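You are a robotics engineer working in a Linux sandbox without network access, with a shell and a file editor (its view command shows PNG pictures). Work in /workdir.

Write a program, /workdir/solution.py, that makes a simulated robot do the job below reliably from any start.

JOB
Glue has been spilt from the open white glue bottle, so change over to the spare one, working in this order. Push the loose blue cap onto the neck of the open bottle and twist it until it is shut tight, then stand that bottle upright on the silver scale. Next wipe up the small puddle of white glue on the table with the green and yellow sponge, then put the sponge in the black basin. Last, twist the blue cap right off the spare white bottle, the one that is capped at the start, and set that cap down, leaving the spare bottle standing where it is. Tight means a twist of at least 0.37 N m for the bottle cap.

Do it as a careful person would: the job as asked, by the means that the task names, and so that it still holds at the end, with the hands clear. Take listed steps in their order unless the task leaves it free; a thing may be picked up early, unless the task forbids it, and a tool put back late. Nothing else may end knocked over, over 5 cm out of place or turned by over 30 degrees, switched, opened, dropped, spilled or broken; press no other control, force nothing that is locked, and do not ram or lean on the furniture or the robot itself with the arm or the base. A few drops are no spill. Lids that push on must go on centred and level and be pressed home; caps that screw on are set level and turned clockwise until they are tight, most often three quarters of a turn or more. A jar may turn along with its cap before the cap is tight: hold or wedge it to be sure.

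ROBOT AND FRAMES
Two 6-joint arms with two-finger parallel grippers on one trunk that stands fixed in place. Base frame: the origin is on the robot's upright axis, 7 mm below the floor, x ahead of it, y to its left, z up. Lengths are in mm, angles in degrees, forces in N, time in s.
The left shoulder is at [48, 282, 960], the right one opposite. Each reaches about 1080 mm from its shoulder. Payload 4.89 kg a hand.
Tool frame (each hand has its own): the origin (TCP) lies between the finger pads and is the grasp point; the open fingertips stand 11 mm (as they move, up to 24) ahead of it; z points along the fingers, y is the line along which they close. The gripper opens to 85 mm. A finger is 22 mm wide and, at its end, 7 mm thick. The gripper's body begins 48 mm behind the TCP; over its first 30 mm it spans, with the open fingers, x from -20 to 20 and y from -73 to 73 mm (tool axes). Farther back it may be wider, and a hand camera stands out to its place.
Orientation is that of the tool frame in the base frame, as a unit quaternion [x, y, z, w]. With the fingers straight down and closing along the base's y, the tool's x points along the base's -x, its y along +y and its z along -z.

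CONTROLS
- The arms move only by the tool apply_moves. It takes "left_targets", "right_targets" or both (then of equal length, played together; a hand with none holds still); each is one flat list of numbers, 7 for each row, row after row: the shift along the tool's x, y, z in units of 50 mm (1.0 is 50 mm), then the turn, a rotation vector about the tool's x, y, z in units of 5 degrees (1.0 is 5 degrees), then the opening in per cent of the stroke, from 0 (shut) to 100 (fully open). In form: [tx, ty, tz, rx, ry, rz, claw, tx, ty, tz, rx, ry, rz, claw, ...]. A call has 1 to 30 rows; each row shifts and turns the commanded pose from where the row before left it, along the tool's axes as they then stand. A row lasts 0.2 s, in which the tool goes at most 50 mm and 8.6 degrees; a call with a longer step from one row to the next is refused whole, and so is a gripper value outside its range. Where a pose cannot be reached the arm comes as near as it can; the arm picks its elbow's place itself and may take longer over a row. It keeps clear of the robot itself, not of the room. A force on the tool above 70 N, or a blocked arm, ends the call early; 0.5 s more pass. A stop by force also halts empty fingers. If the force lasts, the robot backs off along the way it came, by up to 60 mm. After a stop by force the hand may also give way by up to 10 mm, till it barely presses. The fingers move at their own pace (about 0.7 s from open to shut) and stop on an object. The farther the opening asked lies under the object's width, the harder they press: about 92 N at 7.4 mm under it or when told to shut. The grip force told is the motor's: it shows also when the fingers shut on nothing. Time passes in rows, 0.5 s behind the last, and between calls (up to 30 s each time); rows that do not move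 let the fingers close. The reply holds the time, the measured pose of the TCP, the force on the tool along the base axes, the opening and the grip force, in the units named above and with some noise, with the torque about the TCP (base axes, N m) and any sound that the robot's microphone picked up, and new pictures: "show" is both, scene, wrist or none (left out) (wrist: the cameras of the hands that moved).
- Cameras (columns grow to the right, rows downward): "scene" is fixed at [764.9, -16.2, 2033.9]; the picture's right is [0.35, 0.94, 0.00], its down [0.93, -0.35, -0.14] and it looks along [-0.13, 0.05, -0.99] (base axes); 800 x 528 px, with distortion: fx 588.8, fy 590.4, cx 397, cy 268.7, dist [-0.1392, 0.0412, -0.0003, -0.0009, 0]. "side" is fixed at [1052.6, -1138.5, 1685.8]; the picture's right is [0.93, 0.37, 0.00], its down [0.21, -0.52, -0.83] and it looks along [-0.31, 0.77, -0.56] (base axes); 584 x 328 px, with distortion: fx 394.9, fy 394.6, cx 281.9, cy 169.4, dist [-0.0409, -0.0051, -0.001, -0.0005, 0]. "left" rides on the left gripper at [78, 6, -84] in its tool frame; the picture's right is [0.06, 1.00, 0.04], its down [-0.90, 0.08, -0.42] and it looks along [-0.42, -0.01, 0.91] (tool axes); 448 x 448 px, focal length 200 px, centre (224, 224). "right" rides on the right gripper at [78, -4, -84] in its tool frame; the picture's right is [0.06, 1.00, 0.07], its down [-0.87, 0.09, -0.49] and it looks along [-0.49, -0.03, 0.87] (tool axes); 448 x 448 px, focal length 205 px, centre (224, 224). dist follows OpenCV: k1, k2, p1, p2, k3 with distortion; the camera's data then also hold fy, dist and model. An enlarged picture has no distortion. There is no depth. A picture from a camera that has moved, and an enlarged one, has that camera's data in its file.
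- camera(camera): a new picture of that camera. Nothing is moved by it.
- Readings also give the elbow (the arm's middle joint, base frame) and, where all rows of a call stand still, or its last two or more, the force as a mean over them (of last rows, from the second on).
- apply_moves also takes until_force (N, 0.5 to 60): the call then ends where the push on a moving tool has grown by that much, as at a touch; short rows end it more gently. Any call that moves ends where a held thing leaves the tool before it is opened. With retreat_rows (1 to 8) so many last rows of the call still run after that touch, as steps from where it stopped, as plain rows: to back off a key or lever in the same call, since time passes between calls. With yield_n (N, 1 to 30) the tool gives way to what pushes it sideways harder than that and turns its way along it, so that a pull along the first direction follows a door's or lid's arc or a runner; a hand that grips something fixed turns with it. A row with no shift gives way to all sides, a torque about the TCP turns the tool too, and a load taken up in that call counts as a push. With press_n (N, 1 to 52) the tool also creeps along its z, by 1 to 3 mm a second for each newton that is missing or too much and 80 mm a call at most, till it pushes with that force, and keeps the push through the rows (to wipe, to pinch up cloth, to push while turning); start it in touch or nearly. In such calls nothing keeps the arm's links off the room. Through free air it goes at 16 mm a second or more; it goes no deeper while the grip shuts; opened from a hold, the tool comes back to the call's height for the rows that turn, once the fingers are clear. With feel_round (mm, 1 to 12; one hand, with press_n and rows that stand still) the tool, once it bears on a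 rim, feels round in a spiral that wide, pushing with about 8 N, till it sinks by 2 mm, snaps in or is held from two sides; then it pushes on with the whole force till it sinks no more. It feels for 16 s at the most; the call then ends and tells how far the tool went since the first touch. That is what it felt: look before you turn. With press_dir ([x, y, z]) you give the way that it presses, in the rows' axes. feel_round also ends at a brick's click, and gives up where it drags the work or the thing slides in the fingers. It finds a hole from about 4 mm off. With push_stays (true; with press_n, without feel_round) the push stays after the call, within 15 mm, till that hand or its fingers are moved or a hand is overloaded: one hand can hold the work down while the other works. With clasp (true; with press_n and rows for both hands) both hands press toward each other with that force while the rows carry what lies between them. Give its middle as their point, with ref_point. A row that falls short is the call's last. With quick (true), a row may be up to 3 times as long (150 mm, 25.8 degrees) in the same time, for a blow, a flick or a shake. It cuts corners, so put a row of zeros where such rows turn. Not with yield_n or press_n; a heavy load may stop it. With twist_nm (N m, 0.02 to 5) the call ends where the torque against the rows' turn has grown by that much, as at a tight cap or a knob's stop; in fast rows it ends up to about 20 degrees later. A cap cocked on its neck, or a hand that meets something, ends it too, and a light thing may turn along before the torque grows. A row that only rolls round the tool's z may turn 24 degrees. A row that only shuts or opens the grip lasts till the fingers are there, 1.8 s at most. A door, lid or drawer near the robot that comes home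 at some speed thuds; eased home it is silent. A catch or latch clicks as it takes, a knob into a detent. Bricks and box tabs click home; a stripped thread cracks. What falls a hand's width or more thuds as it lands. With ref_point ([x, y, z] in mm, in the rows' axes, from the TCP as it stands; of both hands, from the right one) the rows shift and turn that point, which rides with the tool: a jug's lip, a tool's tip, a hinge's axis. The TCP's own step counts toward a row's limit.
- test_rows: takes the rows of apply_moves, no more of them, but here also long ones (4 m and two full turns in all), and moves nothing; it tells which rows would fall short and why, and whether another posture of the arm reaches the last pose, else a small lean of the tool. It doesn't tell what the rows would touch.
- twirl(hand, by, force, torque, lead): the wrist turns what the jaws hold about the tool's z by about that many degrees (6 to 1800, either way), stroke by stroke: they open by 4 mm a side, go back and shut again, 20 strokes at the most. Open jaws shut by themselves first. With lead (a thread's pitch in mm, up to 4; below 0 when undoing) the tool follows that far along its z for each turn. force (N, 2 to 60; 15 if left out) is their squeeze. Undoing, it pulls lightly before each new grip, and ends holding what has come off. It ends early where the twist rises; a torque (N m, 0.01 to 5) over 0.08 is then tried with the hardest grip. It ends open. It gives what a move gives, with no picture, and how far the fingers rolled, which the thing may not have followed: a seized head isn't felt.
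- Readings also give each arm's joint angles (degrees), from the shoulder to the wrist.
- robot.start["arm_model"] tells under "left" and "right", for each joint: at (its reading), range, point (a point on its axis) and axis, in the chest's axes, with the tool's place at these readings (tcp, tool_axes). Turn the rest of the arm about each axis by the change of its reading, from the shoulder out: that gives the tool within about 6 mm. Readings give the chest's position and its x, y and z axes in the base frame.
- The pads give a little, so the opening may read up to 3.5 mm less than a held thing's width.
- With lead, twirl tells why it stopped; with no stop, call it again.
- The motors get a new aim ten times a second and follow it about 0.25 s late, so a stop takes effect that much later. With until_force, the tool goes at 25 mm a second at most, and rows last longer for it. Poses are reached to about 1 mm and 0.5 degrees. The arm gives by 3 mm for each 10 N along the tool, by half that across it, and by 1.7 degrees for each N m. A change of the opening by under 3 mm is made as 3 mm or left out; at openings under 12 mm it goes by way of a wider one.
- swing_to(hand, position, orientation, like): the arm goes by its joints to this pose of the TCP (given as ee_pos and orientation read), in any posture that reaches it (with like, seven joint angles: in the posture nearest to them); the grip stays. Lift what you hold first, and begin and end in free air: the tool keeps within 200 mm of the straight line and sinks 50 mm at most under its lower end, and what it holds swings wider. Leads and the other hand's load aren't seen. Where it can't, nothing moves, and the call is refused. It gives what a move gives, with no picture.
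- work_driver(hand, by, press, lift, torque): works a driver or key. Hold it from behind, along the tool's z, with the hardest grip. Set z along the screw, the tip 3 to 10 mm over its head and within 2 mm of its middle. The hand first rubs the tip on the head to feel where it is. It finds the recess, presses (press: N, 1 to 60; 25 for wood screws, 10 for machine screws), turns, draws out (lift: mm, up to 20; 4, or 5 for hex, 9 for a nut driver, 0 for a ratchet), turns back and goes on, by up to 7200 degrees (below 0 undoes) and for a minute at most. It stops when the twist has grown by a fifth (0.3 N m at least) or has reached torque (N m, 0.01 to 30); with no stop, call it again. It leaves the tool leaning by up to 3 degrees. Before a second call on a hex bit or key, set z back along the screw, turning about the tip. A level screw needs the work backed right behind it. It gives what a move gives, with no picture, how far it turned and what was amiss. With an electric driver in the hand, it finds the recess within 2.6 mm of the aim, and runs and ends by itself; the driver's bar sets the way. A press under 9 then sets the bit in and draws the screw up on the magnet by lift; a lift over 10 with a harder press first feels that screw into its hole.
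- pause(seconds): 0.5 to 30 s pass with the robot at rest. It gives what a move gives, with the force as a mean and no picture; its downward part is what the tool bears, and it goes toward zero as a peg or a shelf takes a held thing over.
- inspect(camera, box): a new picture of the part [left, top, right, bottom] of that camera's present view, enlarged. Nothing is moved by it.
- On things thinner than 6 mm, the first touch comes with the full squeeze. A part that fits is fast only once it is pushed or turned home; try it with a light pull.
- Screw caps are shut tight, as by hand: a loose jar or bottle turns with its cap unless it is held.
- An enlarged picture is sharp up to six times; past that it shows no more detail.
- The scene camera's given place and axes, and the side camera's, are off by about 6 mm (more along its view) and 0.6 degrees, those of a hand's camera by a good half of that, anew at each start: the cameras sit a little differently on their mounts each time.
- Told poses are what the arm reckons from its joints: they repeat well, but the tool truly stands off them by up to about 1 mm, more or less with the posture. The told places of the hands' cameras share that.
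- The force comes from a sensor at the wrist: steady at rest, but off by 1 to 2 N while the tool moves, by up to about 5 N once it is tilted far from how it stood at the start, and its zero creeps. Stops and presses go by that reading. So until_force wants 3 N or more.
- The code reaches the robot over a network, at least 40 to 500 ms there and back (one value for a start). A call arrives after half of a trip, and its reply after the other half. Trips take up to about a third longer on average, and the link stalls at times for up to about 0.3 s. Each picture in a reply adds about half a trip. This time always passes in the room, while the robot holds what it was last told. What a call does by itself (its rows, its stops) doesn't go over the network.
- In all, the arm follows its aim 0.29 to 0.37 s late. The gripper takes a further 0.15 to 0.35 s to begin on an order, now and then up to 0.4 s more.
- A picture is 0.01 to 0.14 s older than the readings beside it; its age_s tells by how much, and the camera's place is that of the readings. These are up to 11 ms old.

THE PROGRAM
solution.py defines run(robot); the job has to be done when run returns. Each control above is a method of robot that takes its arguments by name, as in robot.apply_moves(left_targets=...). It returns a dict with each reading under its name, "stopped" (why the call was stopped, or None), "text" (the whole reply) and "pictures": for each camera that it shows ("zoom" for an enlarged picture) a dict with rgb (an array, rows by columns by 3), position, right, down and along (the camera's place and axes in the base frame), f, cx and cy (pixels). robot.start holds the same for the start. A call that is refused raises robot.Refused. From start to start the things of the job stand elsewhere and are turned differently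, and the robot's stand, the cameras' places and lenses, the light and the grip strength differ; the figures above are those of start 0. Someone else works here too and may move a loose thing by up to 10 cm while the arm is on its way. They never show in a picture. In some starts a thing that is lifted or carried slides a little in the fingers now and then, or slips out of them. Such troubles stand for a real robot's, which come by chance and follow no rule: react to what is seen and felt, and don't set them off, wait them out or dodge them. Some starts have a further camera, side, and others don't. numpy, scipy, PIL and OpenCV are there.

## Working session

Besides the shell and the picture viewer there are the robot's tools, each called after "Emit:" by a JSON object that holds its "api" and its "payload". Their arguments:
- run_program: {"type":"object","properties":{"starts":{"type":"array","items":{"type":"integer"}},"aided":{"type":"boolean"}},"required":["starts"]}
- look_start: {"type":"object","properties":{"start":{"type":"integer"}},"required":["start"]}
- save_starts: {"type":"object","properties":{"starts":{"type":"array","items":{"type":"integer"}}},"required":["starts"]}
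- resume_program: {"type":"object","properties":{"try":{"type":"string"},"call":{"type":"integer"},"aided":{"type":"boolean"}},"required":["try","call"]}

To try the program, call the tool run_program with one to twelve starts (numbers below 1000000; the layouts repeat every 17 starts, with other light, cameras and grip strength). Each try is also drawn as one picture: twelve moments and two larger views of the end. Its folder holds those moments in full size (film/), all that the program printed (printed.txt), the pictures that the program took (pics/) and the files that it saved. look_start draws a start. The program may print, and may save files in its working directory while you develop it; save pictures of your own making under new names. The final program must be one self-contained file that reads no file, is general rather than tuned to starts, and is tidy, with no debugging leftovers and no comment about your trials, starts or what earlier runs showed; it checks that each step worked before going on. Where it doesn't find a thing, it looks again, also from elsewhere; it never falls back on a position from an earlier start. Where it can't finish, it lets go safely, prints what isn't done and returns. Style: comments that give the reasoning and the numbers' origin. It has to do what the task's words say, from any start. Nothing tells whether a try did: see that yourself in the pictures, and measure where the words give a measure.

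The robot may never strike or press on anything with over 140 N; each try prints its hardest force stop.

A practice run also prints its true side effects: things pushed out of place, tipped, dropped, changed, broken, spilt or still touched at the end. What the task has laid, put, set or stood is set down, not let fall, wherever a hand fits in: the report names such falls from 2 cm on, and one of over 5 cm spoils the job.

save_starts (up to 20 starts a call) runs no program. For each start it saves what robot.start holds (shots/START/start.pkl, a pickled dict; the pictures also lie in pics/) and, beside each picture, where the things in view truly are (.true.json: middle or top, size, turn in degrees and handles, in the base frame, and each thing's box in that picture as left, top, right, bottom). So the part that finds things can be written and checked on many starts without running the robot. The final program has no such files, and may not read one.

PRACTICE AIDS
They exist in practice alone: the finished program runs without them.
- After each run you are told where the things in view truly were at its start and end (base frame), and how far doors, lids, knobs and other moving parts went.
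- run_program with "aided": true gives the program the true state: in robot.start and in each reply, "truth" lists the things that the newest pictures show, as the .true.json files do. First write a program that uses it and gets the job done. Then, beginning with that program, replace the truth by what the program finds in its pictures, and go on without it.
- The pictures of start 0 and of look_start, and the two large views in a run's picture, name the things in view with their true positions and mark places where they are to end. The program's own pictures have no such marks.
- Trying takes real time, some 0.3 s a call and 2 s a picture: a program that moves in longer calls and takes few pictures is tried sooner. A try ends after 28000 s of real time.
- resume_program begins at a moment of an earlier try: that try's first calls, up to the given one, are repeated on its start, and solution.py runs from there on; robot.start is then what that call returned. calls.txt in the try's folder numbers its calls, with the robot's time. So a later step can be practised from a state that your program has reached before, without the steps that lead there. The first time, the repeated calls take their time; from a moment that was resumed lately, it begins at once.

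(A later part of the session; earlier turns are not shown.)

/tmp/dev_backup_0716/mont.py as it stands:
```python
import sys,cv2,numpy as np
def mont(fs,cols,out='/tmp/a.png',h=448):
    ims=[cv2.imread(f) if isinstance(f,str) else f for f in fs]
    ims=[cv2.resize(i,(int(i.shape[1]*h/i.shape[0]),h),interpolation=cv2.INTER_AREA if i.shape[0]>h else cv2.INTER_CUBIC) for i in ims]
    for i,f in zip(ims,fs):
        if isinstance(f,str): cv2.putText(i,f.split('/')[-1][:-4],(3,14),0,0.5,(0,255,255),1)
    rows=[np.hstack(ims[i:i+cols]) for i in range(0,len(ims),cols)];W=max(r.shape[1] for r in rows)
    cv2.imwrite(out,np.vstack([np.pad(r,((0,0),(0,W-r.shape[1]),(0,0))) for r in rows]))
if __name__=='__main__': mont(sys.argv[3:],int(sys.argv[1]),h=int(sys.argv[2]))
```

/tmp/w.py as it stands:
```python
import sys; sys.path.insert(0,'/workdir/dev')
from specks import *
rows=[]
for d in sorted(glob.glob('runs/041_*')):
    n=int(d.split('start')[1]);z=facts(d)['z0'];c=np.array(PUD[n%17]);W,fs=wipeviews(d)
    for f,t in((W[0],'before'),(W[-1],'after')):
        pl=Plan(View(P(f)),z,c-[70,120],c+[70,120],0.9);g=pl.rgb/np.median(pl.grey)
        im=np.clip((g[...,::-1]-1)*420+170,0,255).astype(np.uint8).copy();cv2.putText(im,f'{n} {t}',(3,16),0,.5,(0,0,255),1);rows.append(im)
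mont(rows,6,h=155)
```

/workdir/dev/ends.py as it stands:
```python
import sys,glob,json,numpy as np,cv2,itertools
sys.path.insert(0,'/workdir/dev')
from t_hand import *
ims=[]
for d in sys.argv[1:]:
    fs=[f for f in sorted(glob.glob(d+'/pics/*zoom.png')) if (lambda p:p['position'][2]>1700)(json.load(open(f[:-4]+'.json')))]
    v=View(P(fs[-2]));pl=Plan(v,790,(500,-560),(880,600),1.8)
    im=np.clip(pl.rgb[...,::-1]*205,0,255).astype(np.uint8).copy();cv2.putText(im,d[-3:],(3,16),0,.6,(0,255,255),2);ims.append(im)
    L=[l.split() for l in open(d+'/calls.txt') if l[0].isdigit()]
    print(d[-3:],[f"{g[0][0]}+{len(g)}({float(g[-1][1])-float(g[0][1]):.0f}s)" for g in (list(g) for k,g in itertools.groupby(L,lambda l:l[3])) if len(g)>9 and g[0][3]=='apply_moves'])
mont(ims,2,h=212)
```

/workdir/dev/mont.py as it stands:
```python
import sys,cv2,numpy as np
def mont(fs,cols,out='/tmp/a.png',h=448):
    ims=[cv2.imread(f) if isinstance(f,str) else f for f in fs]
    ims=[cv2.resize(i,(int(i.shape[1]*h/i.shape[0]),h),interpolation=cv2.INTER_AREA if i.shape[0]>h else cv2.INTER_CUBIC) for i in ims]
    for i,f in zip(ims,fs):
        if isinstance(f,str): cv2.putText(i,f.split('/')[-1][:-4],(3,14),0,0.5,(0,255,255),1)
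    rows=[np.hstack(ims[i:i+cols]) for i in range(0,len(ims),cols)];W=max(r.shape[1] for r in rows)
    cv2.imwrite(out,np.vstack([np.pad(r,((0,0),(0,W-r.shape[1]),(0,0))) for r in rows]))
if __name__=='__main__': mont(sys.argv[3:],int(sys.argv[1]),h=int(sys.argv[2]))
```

Emit:
{"api": "run_program", "payload": {"starts": [149,150,151,152,153,154]}}

```text
start 149: the program ran to its end; ended at 475 s after 242 calls; force stops 0; side effects: none; picture: runs/042_start149/film.png
truly, at the start (base frame, mm): glue bottle middle [703.0, 271.0, 816.0], turned -171.0 degrees; kitchen scale pan top [727.0, 418.0, 748.0], turned -105.0 degrees; sponge middle [650.0, -1.0, 745.0]; black basin top [685.0, -259.0, 733.0], turned -92.0 degrees; glue bottle middle [765.0, 103.0, 816.0], turned 24.0 degrees; kitchen scale tare button middle [615.0, 392.0, 748.0], slid to -0.0 (shut 0.0, open 2.0); basin middle [685.0, -259.0, 793.0], turned -92.0 degrees; outer side panel middle [674.0, 679.0, 830.0], turned to 180.0 degrees (shut 180.0, open 90.0); outer dust flap middle [605.0, 690.0, 830.0], turned to 0.0 degrees (shut 0.0, open 90.0); kitchen scale middle [710.0, 422.0, 739.0], turned -105.0 degrees; outer bottom flap middle [737.0, 664.0, 830.0], turned to 0.0 degrees (shut 0.0, open 90.0); crumpled tissue middle [627.0, -317.0, 745.0], turned -92.0 degrees; bottle cap middle [765.0, 103.0, 898.0], turned 24.0 degrees; bottle cap middle [620.0, 273.0, 737.0], turned -100.0 degrees; tuck flap middle [797.0, 376.0, 730.0], turned to -0.1 degrees (shut 0.0, open 90.0); back bottom flap middle [759.0, 733.0, 828.0], turned to -0.0 degrees (shut 0.0, open 90.0)
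truly, at the end (base frame, mm): glue bottle middle [726.0, 423.0, 834.0], turned -171.0 degrees; kitchen scale pan top [727.0, 418.0, 748.0], turned -105.0 degrees; sponge middle [702.0, -253.0, 749.0]; black basin top [685.0, -259.0, 733.0], turned -92.0 degrees; glue bottle middle [766.0, 103.0, 816.0], turned 24.0 degrees; bottle cap middle [726.0, 422.0, 916.0], turned 166.0 degrees
truly, parts that move: kitchen scale tare button slides from 0 (shut) to 2 (open) mm: -0 at the start, -0 to -0 on the way, -0 at the end; outer side panel turns from 180 (shut) to 90 (open) degrees: 180 at the start, 180 to 180 on the way, 180 at the end; outer dust flap turns from 0 (shut) to 90 (open) degrees: 0 at the start, 0 to 0 on the way, 0 at the end; outer bottom flap turns from 0 (shut) to 90 (open) degrees: 0 at the start, 0 to 0 on the way, 0 at the end; tuck flap turns from 0 (shut) to 90 (open) degrees: -0.1 at the start, -0.7 to 0 on the way, -0.7 at the end; back bottom flap turns from 0 (shut) to 90 (open) degrees: -0 at the start, -0 to -0 on the way, -0 at the end; tuck flap turns from 0 (shut) to 90 (open) degrees: -0.1 at the start, -0.7 to -0.1 on the way, -0.7 at the end; lid panel turns from 0 (shut) to -90 (open) degrees: 0.4 at the start, 0.4 to 0.4 on the way, 0.4 at the end
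Done: find the things
Done: cap the open bottle
Done: stand it on the scale
Done: wipe up the glue
Done: put the sponge in the basin
Done: take the spare bottle's cap off and set it down

start 150: the program ran to its end; ended at 464 s after 227 calls; force stops 0; side effects: none; picture: runs/042_start150/film.png
truly, at the start (base frame, mm): glue bottle middle [775.0, 118.0, 894.0], turned 158.0 degrees; kitchen scale pan top [751.0, 374.0, 819.0], turned -87.0 degrees; sponge middle [597.0, -93.0, 817.0]; black basin top [654.0, -391.0, 804.0], turned -101.0 degrees; glue bottle middle [720.0, -139.0, 894.0], turned -68.0 degrees; bottle cap middle [720.0, -139.0, 983.0], turned -68.0 degrees; basin middle [654.0, -391.0, 869.0], turned -101.0 degrees; bottle cap middle [632.0, 199.0, 808.0], turned -143.0 degrees; kitchen scale tare button middle [644.0, 311.0, 820.0], slid to -0.0 (shut 0.0, open 2.0); crumpled tissue middle [582.0, -443.0, 816.0], turned -101.0 degrees; kitchen scale middle [732.0, 373.0, 809.0], turned -87.0 degrees; glue tub middle [869.0, -459.0, 837.0], turned -80.0 degrees
truly, at the end (base frame, mm): glue bottle middle [746.0, 372.0, 913.0], turned 157.0 degrees; kitchen scale pan top [751.0, 374.0, 819.0], turned -87.0 degrees; sponge middle [666.0, -395.0, 821.0]; black basin top [654.0, -391.0, 804.0], turned -101.0 degrees; glue bottle middle [721.0, -139.0, 894.0], turned -69.0 degrees; bottle cap middle [746.0, 372.0, 1002.0], turned 116.0 degrees; basin middle [654.0, -391.0, 869.0], turned -101.0 degrees; kitchen scale tare button middle [644.0, 311.0, 820.0], slid to -0.0 (shut 0.0, open 2.0); crumpled tissue middle [582.0, -443.0, 816.0], turned -101.0 degrees
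truly, parts that move: kitchen scale tare button slides from 0 (shut) to 2 (open) mm: -0 at the start, -0 to -0 on the way, -0 at the end; tuck flap turns from 0 (shut) to 90 (open) degrees: 0 at the start, 0 to 0 on the way, 0 at the end; tuck flap turns from 0 (shut) to 90 (open) degrees: 0 at the start, 0 to 0 on the way, 0 at the end; outer dust flap turns from 0 (shut) to 90 (open) degrees: 0 at the start, 0 to 0 on the way, -0 at the end; lid panel turns from 0 (shut) to -90 (open) degrees: 0.2 at the start, 0.2 to 0.2 on the way, 0.2 at the end; lid panel turns from 0 (shut) to -90 (open) degrees: 0.1 at the start, 0.1 to 0.1 on the way, 0.1 at the end; lid panel turns from 0 (shut) to -90 (open) degrees: 0.1 at the start, 0.1 to 0.1 on the way, 0.1 at the end; outer side panel turns from 180 (shut) to 90 (open) degrees: 180 at the start, 180 to 180.1 on the way, 180 at the end
Done: find the things
Done: cap the open bottle
Done: stand it on the scale
Done: wipe up the glue
Done: put the sponge in the basin
Done: take the spare bottle's cap off and set it down

start 151: the program ran to its end; ended at 705 s after 359 calls; force stops 0; side effects: none; picture: runs/042_start151/film.png
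truly, at the start (base frame, mm): glue bottle middle [795.0, 252.0, 797.0], turned 141.0 degrees; kitchen scale pan top [724.0, 454.0, 731.0], turned -69.0 degrees; sponge middle [650.0, -7.0, 729.0]; black basin top [697.0, -250.0, 717.0], turned -94.0 degrees; glue bottle middle [764.0, 119.0, 797.0], turned -82.0 degrees; outer dust flap middle [616.0, 670.0, 810.0], turned to 0.0 degrees (shut 0.0, open 90.0); kitchen scale tare button middle [652.0, 370.0, 731.0], slid to -0.0 (shut 0.0, open 2.0); bottle cap middle [764.0, 119.0, 877.0], turned -82.0 degrees; outer side panel middle [682.0, 659.0, 810.0], turned to 180.0 degrees (shut 180.0, open 90.0); kitchen scale middle [709.0, 448.0, 722.0], turned -69.0 degrees; outer bottom flap middle [743.0, 645.0, 810.0], turned to 0.0 degrees (shut 0.0, open 90.0); bottle cap middle [635.0, 267.0, 721.0], turned -36.0 degrees; basin middle [697.0, -250.0, 775.0], turned -94.0 degrees; tuck flap middle [799.0, 457.0, 714.0], turned to -0.5 degrees (shut 0.0, open 90.0); back bottom flap middle [765.0, 711.0, 809.0], turned to -0.0 degrees (shut 0.0, open 90.0); back bottom flap middle [767.0, 713.0, 807.0], turned to 0.0 degrees (shut 0.0, open 90.0)
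truly, at the end (base frame, mm): glue bottle middle [724.0, 458.0, 814.0], turned 141.0 degrees; kitchen scale pan top [724.0, 454.0, 731.0], turned -69.0 degrees; sponge middle [711.0, -244.0, 732.0]; black basin top [697.0, -250.0, 717.0], turned -94.0 degrees; glue bottle middle [764.0, 119.0, 797.0], turned -81.0 degrees; bottle cap middle [724.0, 458.0, 894.0], turned -160.0 degrees
truly, parts that move: outer dust flap turns from 0 (shut) to 90 (open) degrees: 0 at the start, 0 to 0 on the way, 0 at the end; kitchen scale tare button slides from 0 (shut) to 2 (open) mm: -0 at the start, -0 to -0 on the way, -0 at the end; outer side panel turns from 180 (shut) to 90 (open) degrees: 180 at the start, 179.9 to 180 on the way, 179.9 at the end; outer bottom flap turns from 0 (shut) to 90 (open) degrees: 0 at the start, 0 to 0 on the way, 0 at the end; tuck flap turns from 0 (shut) to 90 (open) degrees: -0.5 at the start, -0.5 to 0 on the way, 0 at the end; back bottom flap turns from 0 (shut) to 90 (open) degrees: -0 at the start, -0 to -0 on the way, -0 at the end; back bottom flap turns from 0 (shut) to 90 (open) degrees: 0 at the start, 0 to 0 on the way, 0 at the end; tuck flap turns from 0 (shut) to 90 (open) degrees: -0.5 at the start, -0.5 to -0.5 on the way, -0.5 at the end
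Done: find the things
Trying to cap the open bottle: the left hand did not arrive (stopped in row 16 (left hand): the held thing left the tool; the commanded pose is now the measured one)
Done: cap the open bottle
Done: stand it on the scale
Done: wipe up the glue
Done: put the sponge in the basin
Done: take the spare bottle's cap off and set it down

start 152: the program ran to its end; ended at 466 s after 226 calls; force stops 0; side effects: none; picture: runs/042_start152/film.png
truly, at the start (base frame, mm): glue bottle middle [819.0, 177.0, 801.0], turned -81.0 degrees; kitchen scale pan top [790.0, 339.0, 734.0], turned -86.0 degrees; sponge middle [658.0, -102.0, 733.0]; black basin top [723.0, -326.0, 721.0], turned -74.0 degrees; glue bottle middle [764.0, -62.0, 801.0], turned -10.0 degrees; bottle cap middle [764.0, -62.0, 880.0], turned -10.0 degrees; kitchen scale tare button middle [695.0, 281.0, 735.0], slid to -0.0 (shut 0.0, open 2.0); kitchen scale middle [773.0, 338.0, 726.0], turned -86.0 degrees; outer side panel middle [726.0, 598.0, 814.0], turned to 180.0 degrees (shut 180.0, open 90.0); outer bottom flap middle [786.0, 582.0, 814.0], turned to 0.0 degrees (shut 0.0, open 90.0); outer dust flap middle [660.0, 611.0, 814.0], turned to 0.0 degrees (shut 0.0, open 90.0); bottle cap middle [679.0, 206.0, 725.0], turned -75.0 degrees; tuck flap middle [900.0, 356.0, 718.0], turned to 0.0 degrees (shut 0.0, open 90.0); basin middle [723.0, -326.0, 779.0], turned -74.0 degrees; back bottom flap middle [810.0, 648.0, 813.0], turned to -0.0 degrees (shut 0.0, open 90.0); back bottom flap middle [811.0, 650.0, 811.0], turned to 0.0 degrees (shut 0.0, open 90.0)
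truly, at the end (base frame, mm): glue bottle middle [788.0, 341.0, 818.0], turned -80.0 degrees; kitchen scale pan top [790.0, 339.0, 734.0], turned -86.0 degrees; sponge middle [734.0, -310.0, 736.0]; black basin top [723.0, -326.0, 721.0], turned -74.0 degrees; glue bottle middle [764.0, -62.0, 801.0], turned -11.0 degrees; bottle cap middle [788.0, 341.0, 897.0], turned -126.0 degrees
truly, parts that move: kitchen scale tare button slides from 0 (shut) to 2 (open) mm: -0 at the start, -0 to -0 on the way, -0 at the end; outer side panel turns from 180 (shut) to 90 (open) degrees: 180 at the start, 180 to 180 on the way, 180 at the end; outer bottom flap turns from 0 (shut) to 90 (open) degrees: 0 at the start, 0 to 0 on the way, 0 at the end; outer dust flap turns from 0 (shut) to 90 (open) degrees: 0 at the start, 0 to 0 on the way, -0 at the end; tuck flap turns from 0 (shut) to 90 (open) degrees: 0 at the start, 0 to 0 on the way, 0 at the end; back bottom flap turns from 0 (shut) to 90 (open) degrees: -0 at the start, -0 to -0 on the way, -0 at the end; back bottom flap turns from 0 (shut) to 90 (open) degrees: 0 at the start, 0 to 0 on the way, 0 at the end; tuck flap turns from 0 (shut) to 90 (open) degrees: 0 at the start, 0 to 0 on the way, 0 at the end
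Done: find the things
Done: cap the open bottle
Done: stand it on the scale
Done: wipe up the glue
Done: put the sponge in the basin
Done: take the spare bottle's cap off and set it down

start 153: the program ran to its end; ended at 426 s after 228 calls; force stops 0; side effects: none; picture: runs/042_start153/film.png
truly, at the start (base frame, mm): glue bottle middle [795.0, 79.0, 918.0], turned 118.0 degrees; kitchen scale pan top [757.0, 370.0, 842.0], turned -83.0 degrees; sponge middle [667.0, -118.0, 839.0]; black basin top [729.0, -420.0, 826.0], turned -79.0 degrees; glue bottle middle [800.0, -118.0, 918.0], turned 16.0 degrees; kitchen scale tare button middle [654.0, 298.0, 843.0], slid to -0.0 (shut 0.0, open 2.0); bottle cap middle [643.0, 183.0, 831.0], turned -142.0 degrees; bottle cap middle [800.0, -118.0, 1008.0], turned 16.0 degrees; kitchen scale middle [738.0, 368.0, 832.0], turned -83.0 degrees
truly, at the end (base frame, mm): glue bottle middle [757.0, 369.0, 938.0], turned 116.0 degrees; kitchen scale pan top [757.0, 370.0, 842.0], turned -83.0 degrees; sponge middle [737.0, -411.0, 844.0]; black basin top [729.0, -420.0, 826.0], turned -79.0 degrees; glue bottle middle [801.0, -117.0, 918.0], turned 17.0 degrees; bottle cap middle [756.0, 369.0, 1028.0], turned 116.0 degrees; kitchen scale tare button middle [654.0, 298.0, 843.0], slid to -0.0 (shut 0.0, open 2.0); basin middle [729.0, -420.0, 892.0], turned -79.0 degrees
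truly, parts that move: kitchen scale tare button slides from 0 (shut) to 2 (open) mm: -0 at the start, -0 to -0 on the way, -0 at the end; tuck flap turns from 0 (shut) to 90 (open) degrees: 0 at the start, 0 to 0 on the way, 0 at the end; tuck flap turns from 0 (shut) to 90 (open) degrees: 0 at the start, 0 to 0 on the way, 0 at the end; tuck flap turns from 0 (shut) to 90 (open) degrees: 0 at the start, 0 to 0 on the way, 0 at the end; lid panel turns from 0 (shut) to -90 (open) degrees: 0.3 at the start, 0.3 to 0.3 on the way, 0.3 at the end; outer dust flap turns from 0 (shut) to 90 (open) degrees: 0 at the start, 0 to 0 on the way, 0 at the end; lid panel turns from 0 (shut) to -90 (open) degrees: 0.2 at the start, 0.2 to 0.2 on the way, 0.2 at the end; lid panel turns from 0 (shut) to -90 (open) degrees: 0.1 at the start, 0.1 to 0.1 on the way, 0.1 at the end
Done: find the things
Done: cap the open bottle
Done: stand it on the scale
Done: wipe up the glue
Done: put the sponge in the basin
Done: take the spare bottle's cap off and set it down

start 154: the program ran to its end; ended at 408 s after 227 calls; force stops 0; side effects: none; picture: runs/042_start154/film.png
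truly, at the start (base frame, mm): glue bottle middle [740.0, 214.0, 912.0], turned -93.0 degrees; kitchen scale pan top [773.0, 408.0, 835.0], turned -80.0 degrees; sponge middle [693.0, -99.0, 833.0]; black basin top [709.0, -346.0, 819.0], turned -84.0 degrees; glue bottle middle [809.0, -71.0, 912.0], turned -71.0 degrees; bottle cap middle [636.0, 249.0, 824.0], turned -123.0 degrees; kitchen scale tare button middle [673.0, 329.0, 836.0], slid to -0.0 (shut 0.0, open 2.0); bottle cap middle [809.0, -71.0, 1003.0], turned -71.0 degrees
truly, at the end (base frame, mm): glue bottle middle [778.0, 408.0, 931.0], turned -92.0 degrees; kitchen scale pan top [773.0, 408.0, 835.0], turned -80.0 degrees; sponge middle [712.0, -327.0, 838.0]; black basin top [709.0, -346.0, 819.0], turned -84.0 degrees; glue bottle middle [809.0, -72.0, 912.0], turned -72.0 degrees; bottle cap middle [778.0, 408.0, 1022.0], turned 114.0 degrees; basin middle [709.0, -346.0, 886.0], turned -84.0 degrees; kitchen scale tare button middle [673.0, 329.0, 836.0], slid to -0.0 (shut 0.0, open 2.0); crumpled tissue middle [654.0, -418.0, 832.0], turned -84.0 degrees
truly, parts that move: kitchen scale tare button slides from 0 (shut) to 2 (open) mm: -0 at the start, -0 to -0 on the way, -0 at the end; tuck flap turns from 0 (shut) to 90 (open) degrees: 0 at the start, 0 to 0 on the way, 0 at the end; tuck flap turns from 0 (shut) to 90 (open) degrees: 0 at the start, 0 to 0 on the way, 0 at the end; tuck flap turns from 0 (shut) to 90 (open) degrees: 0 at the start, 0 to 0 on the way, 0 at the end; outer dust flap turns from 0 (shut) to 90 (open) degrees: 0 at the start, 0 to 0 on the way, -0 at the end; lid panel turns from 0 (shut) to -90 (open) degrees: 0.2 at the start, 0.2 to 0.2 on the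 way, 0.2 at the end; lid panel turns from 0 (shut) to -90 (open) degrees: 0.1 at the start, 0.1 to 0.1 on the way, 0.1 at the end; lid panel turns from 0 (shut) to -90 (open) degrees: 0 at the start, 0 to 0 on the way, 0 at the end
Done: find the things
Done: cap the open bottle
Done: stand it on the scale
Done: wipe up the glue
Done: put the sponge in the basin
Done: take the spare bottle's cap off and set it down
```

```bash
cd /workdir; cmp solution.py dev/final_v4.py && echo clean-v4; python3 dev/ends.py runs/042_* >/dev/null; cp /tmp/a.png /tmp/e.png; sed -i 's/041_/042_/' /tmp/w.py; sed -i "s/W,fs=wipeviews(d)/W,fs=wipeviews(d);W=W[-2:] if n==151 else W/" /tmp/w.py; python3 /tmp/w.py; python3 - <<'E'
import cv2,numpy as np
a,b=cv2.imread('/tmp/e.png'),cv2.imread('/tmp/a.png');b=cv2.resize(b,(a.shape[1],b.shape[0]*a.shape[1]//b.shape[1]),interpolation=cv2.INTER_AREA);cv2.imwrite('/tmp/e.png',np.vstack([a,b]))
E
sed -n 52,72p runs/042_start151/calls.txt | cut -c1-60 | tr '\n' ';'; python3 dev/mont.py 6 200 $(ls runs/042_start151/pics/*zoom.png | sed -n 25,36p)
```

```text
clean-v4
52 100.0 s inspect;53 104.0 s swing_to;54 107.3 s apply_moves;55 107.6 s inspect;56 108.0 s inspect;57 109.8 s apply_moves;58 112.5 s apply_moves;59 112.7 s inspect;60 113.9 s apply_moves;61 116.0 s apply_moves;62 116.2 s inspect;63 117.8 s apply_moves;64 120.2 s apply_moves;65 121.4 s apply_moves;66 125.3 s apply_moves;67 128.8 s apply_moves;68 130.7 s apply_moves;69 131.8 s apply_moves;70 133.7 s apply_moves;71 137.3 s swing_to;72 138.4 s apply_moves;
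```

View /tmp/e.png

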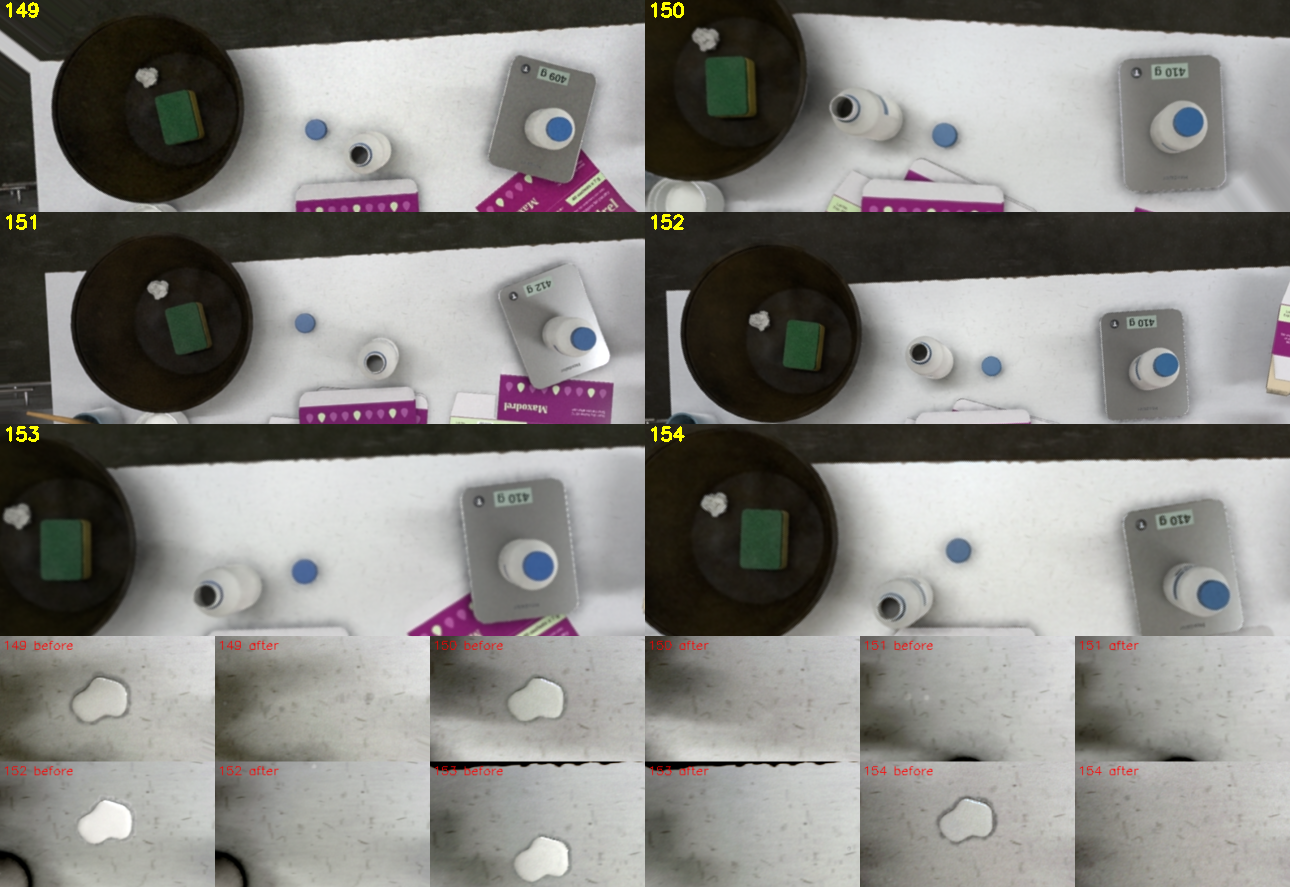

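View /tmp/a.png

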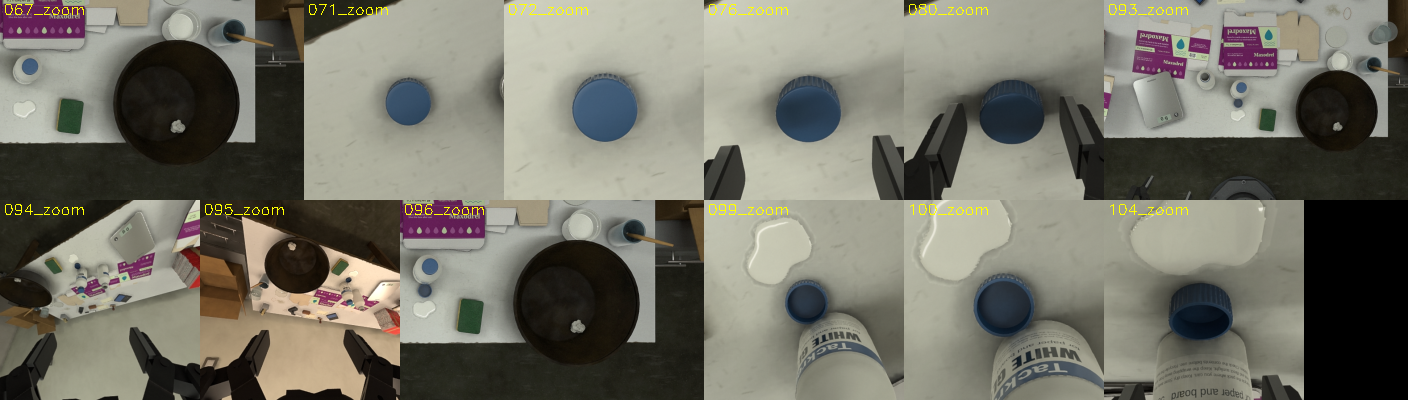

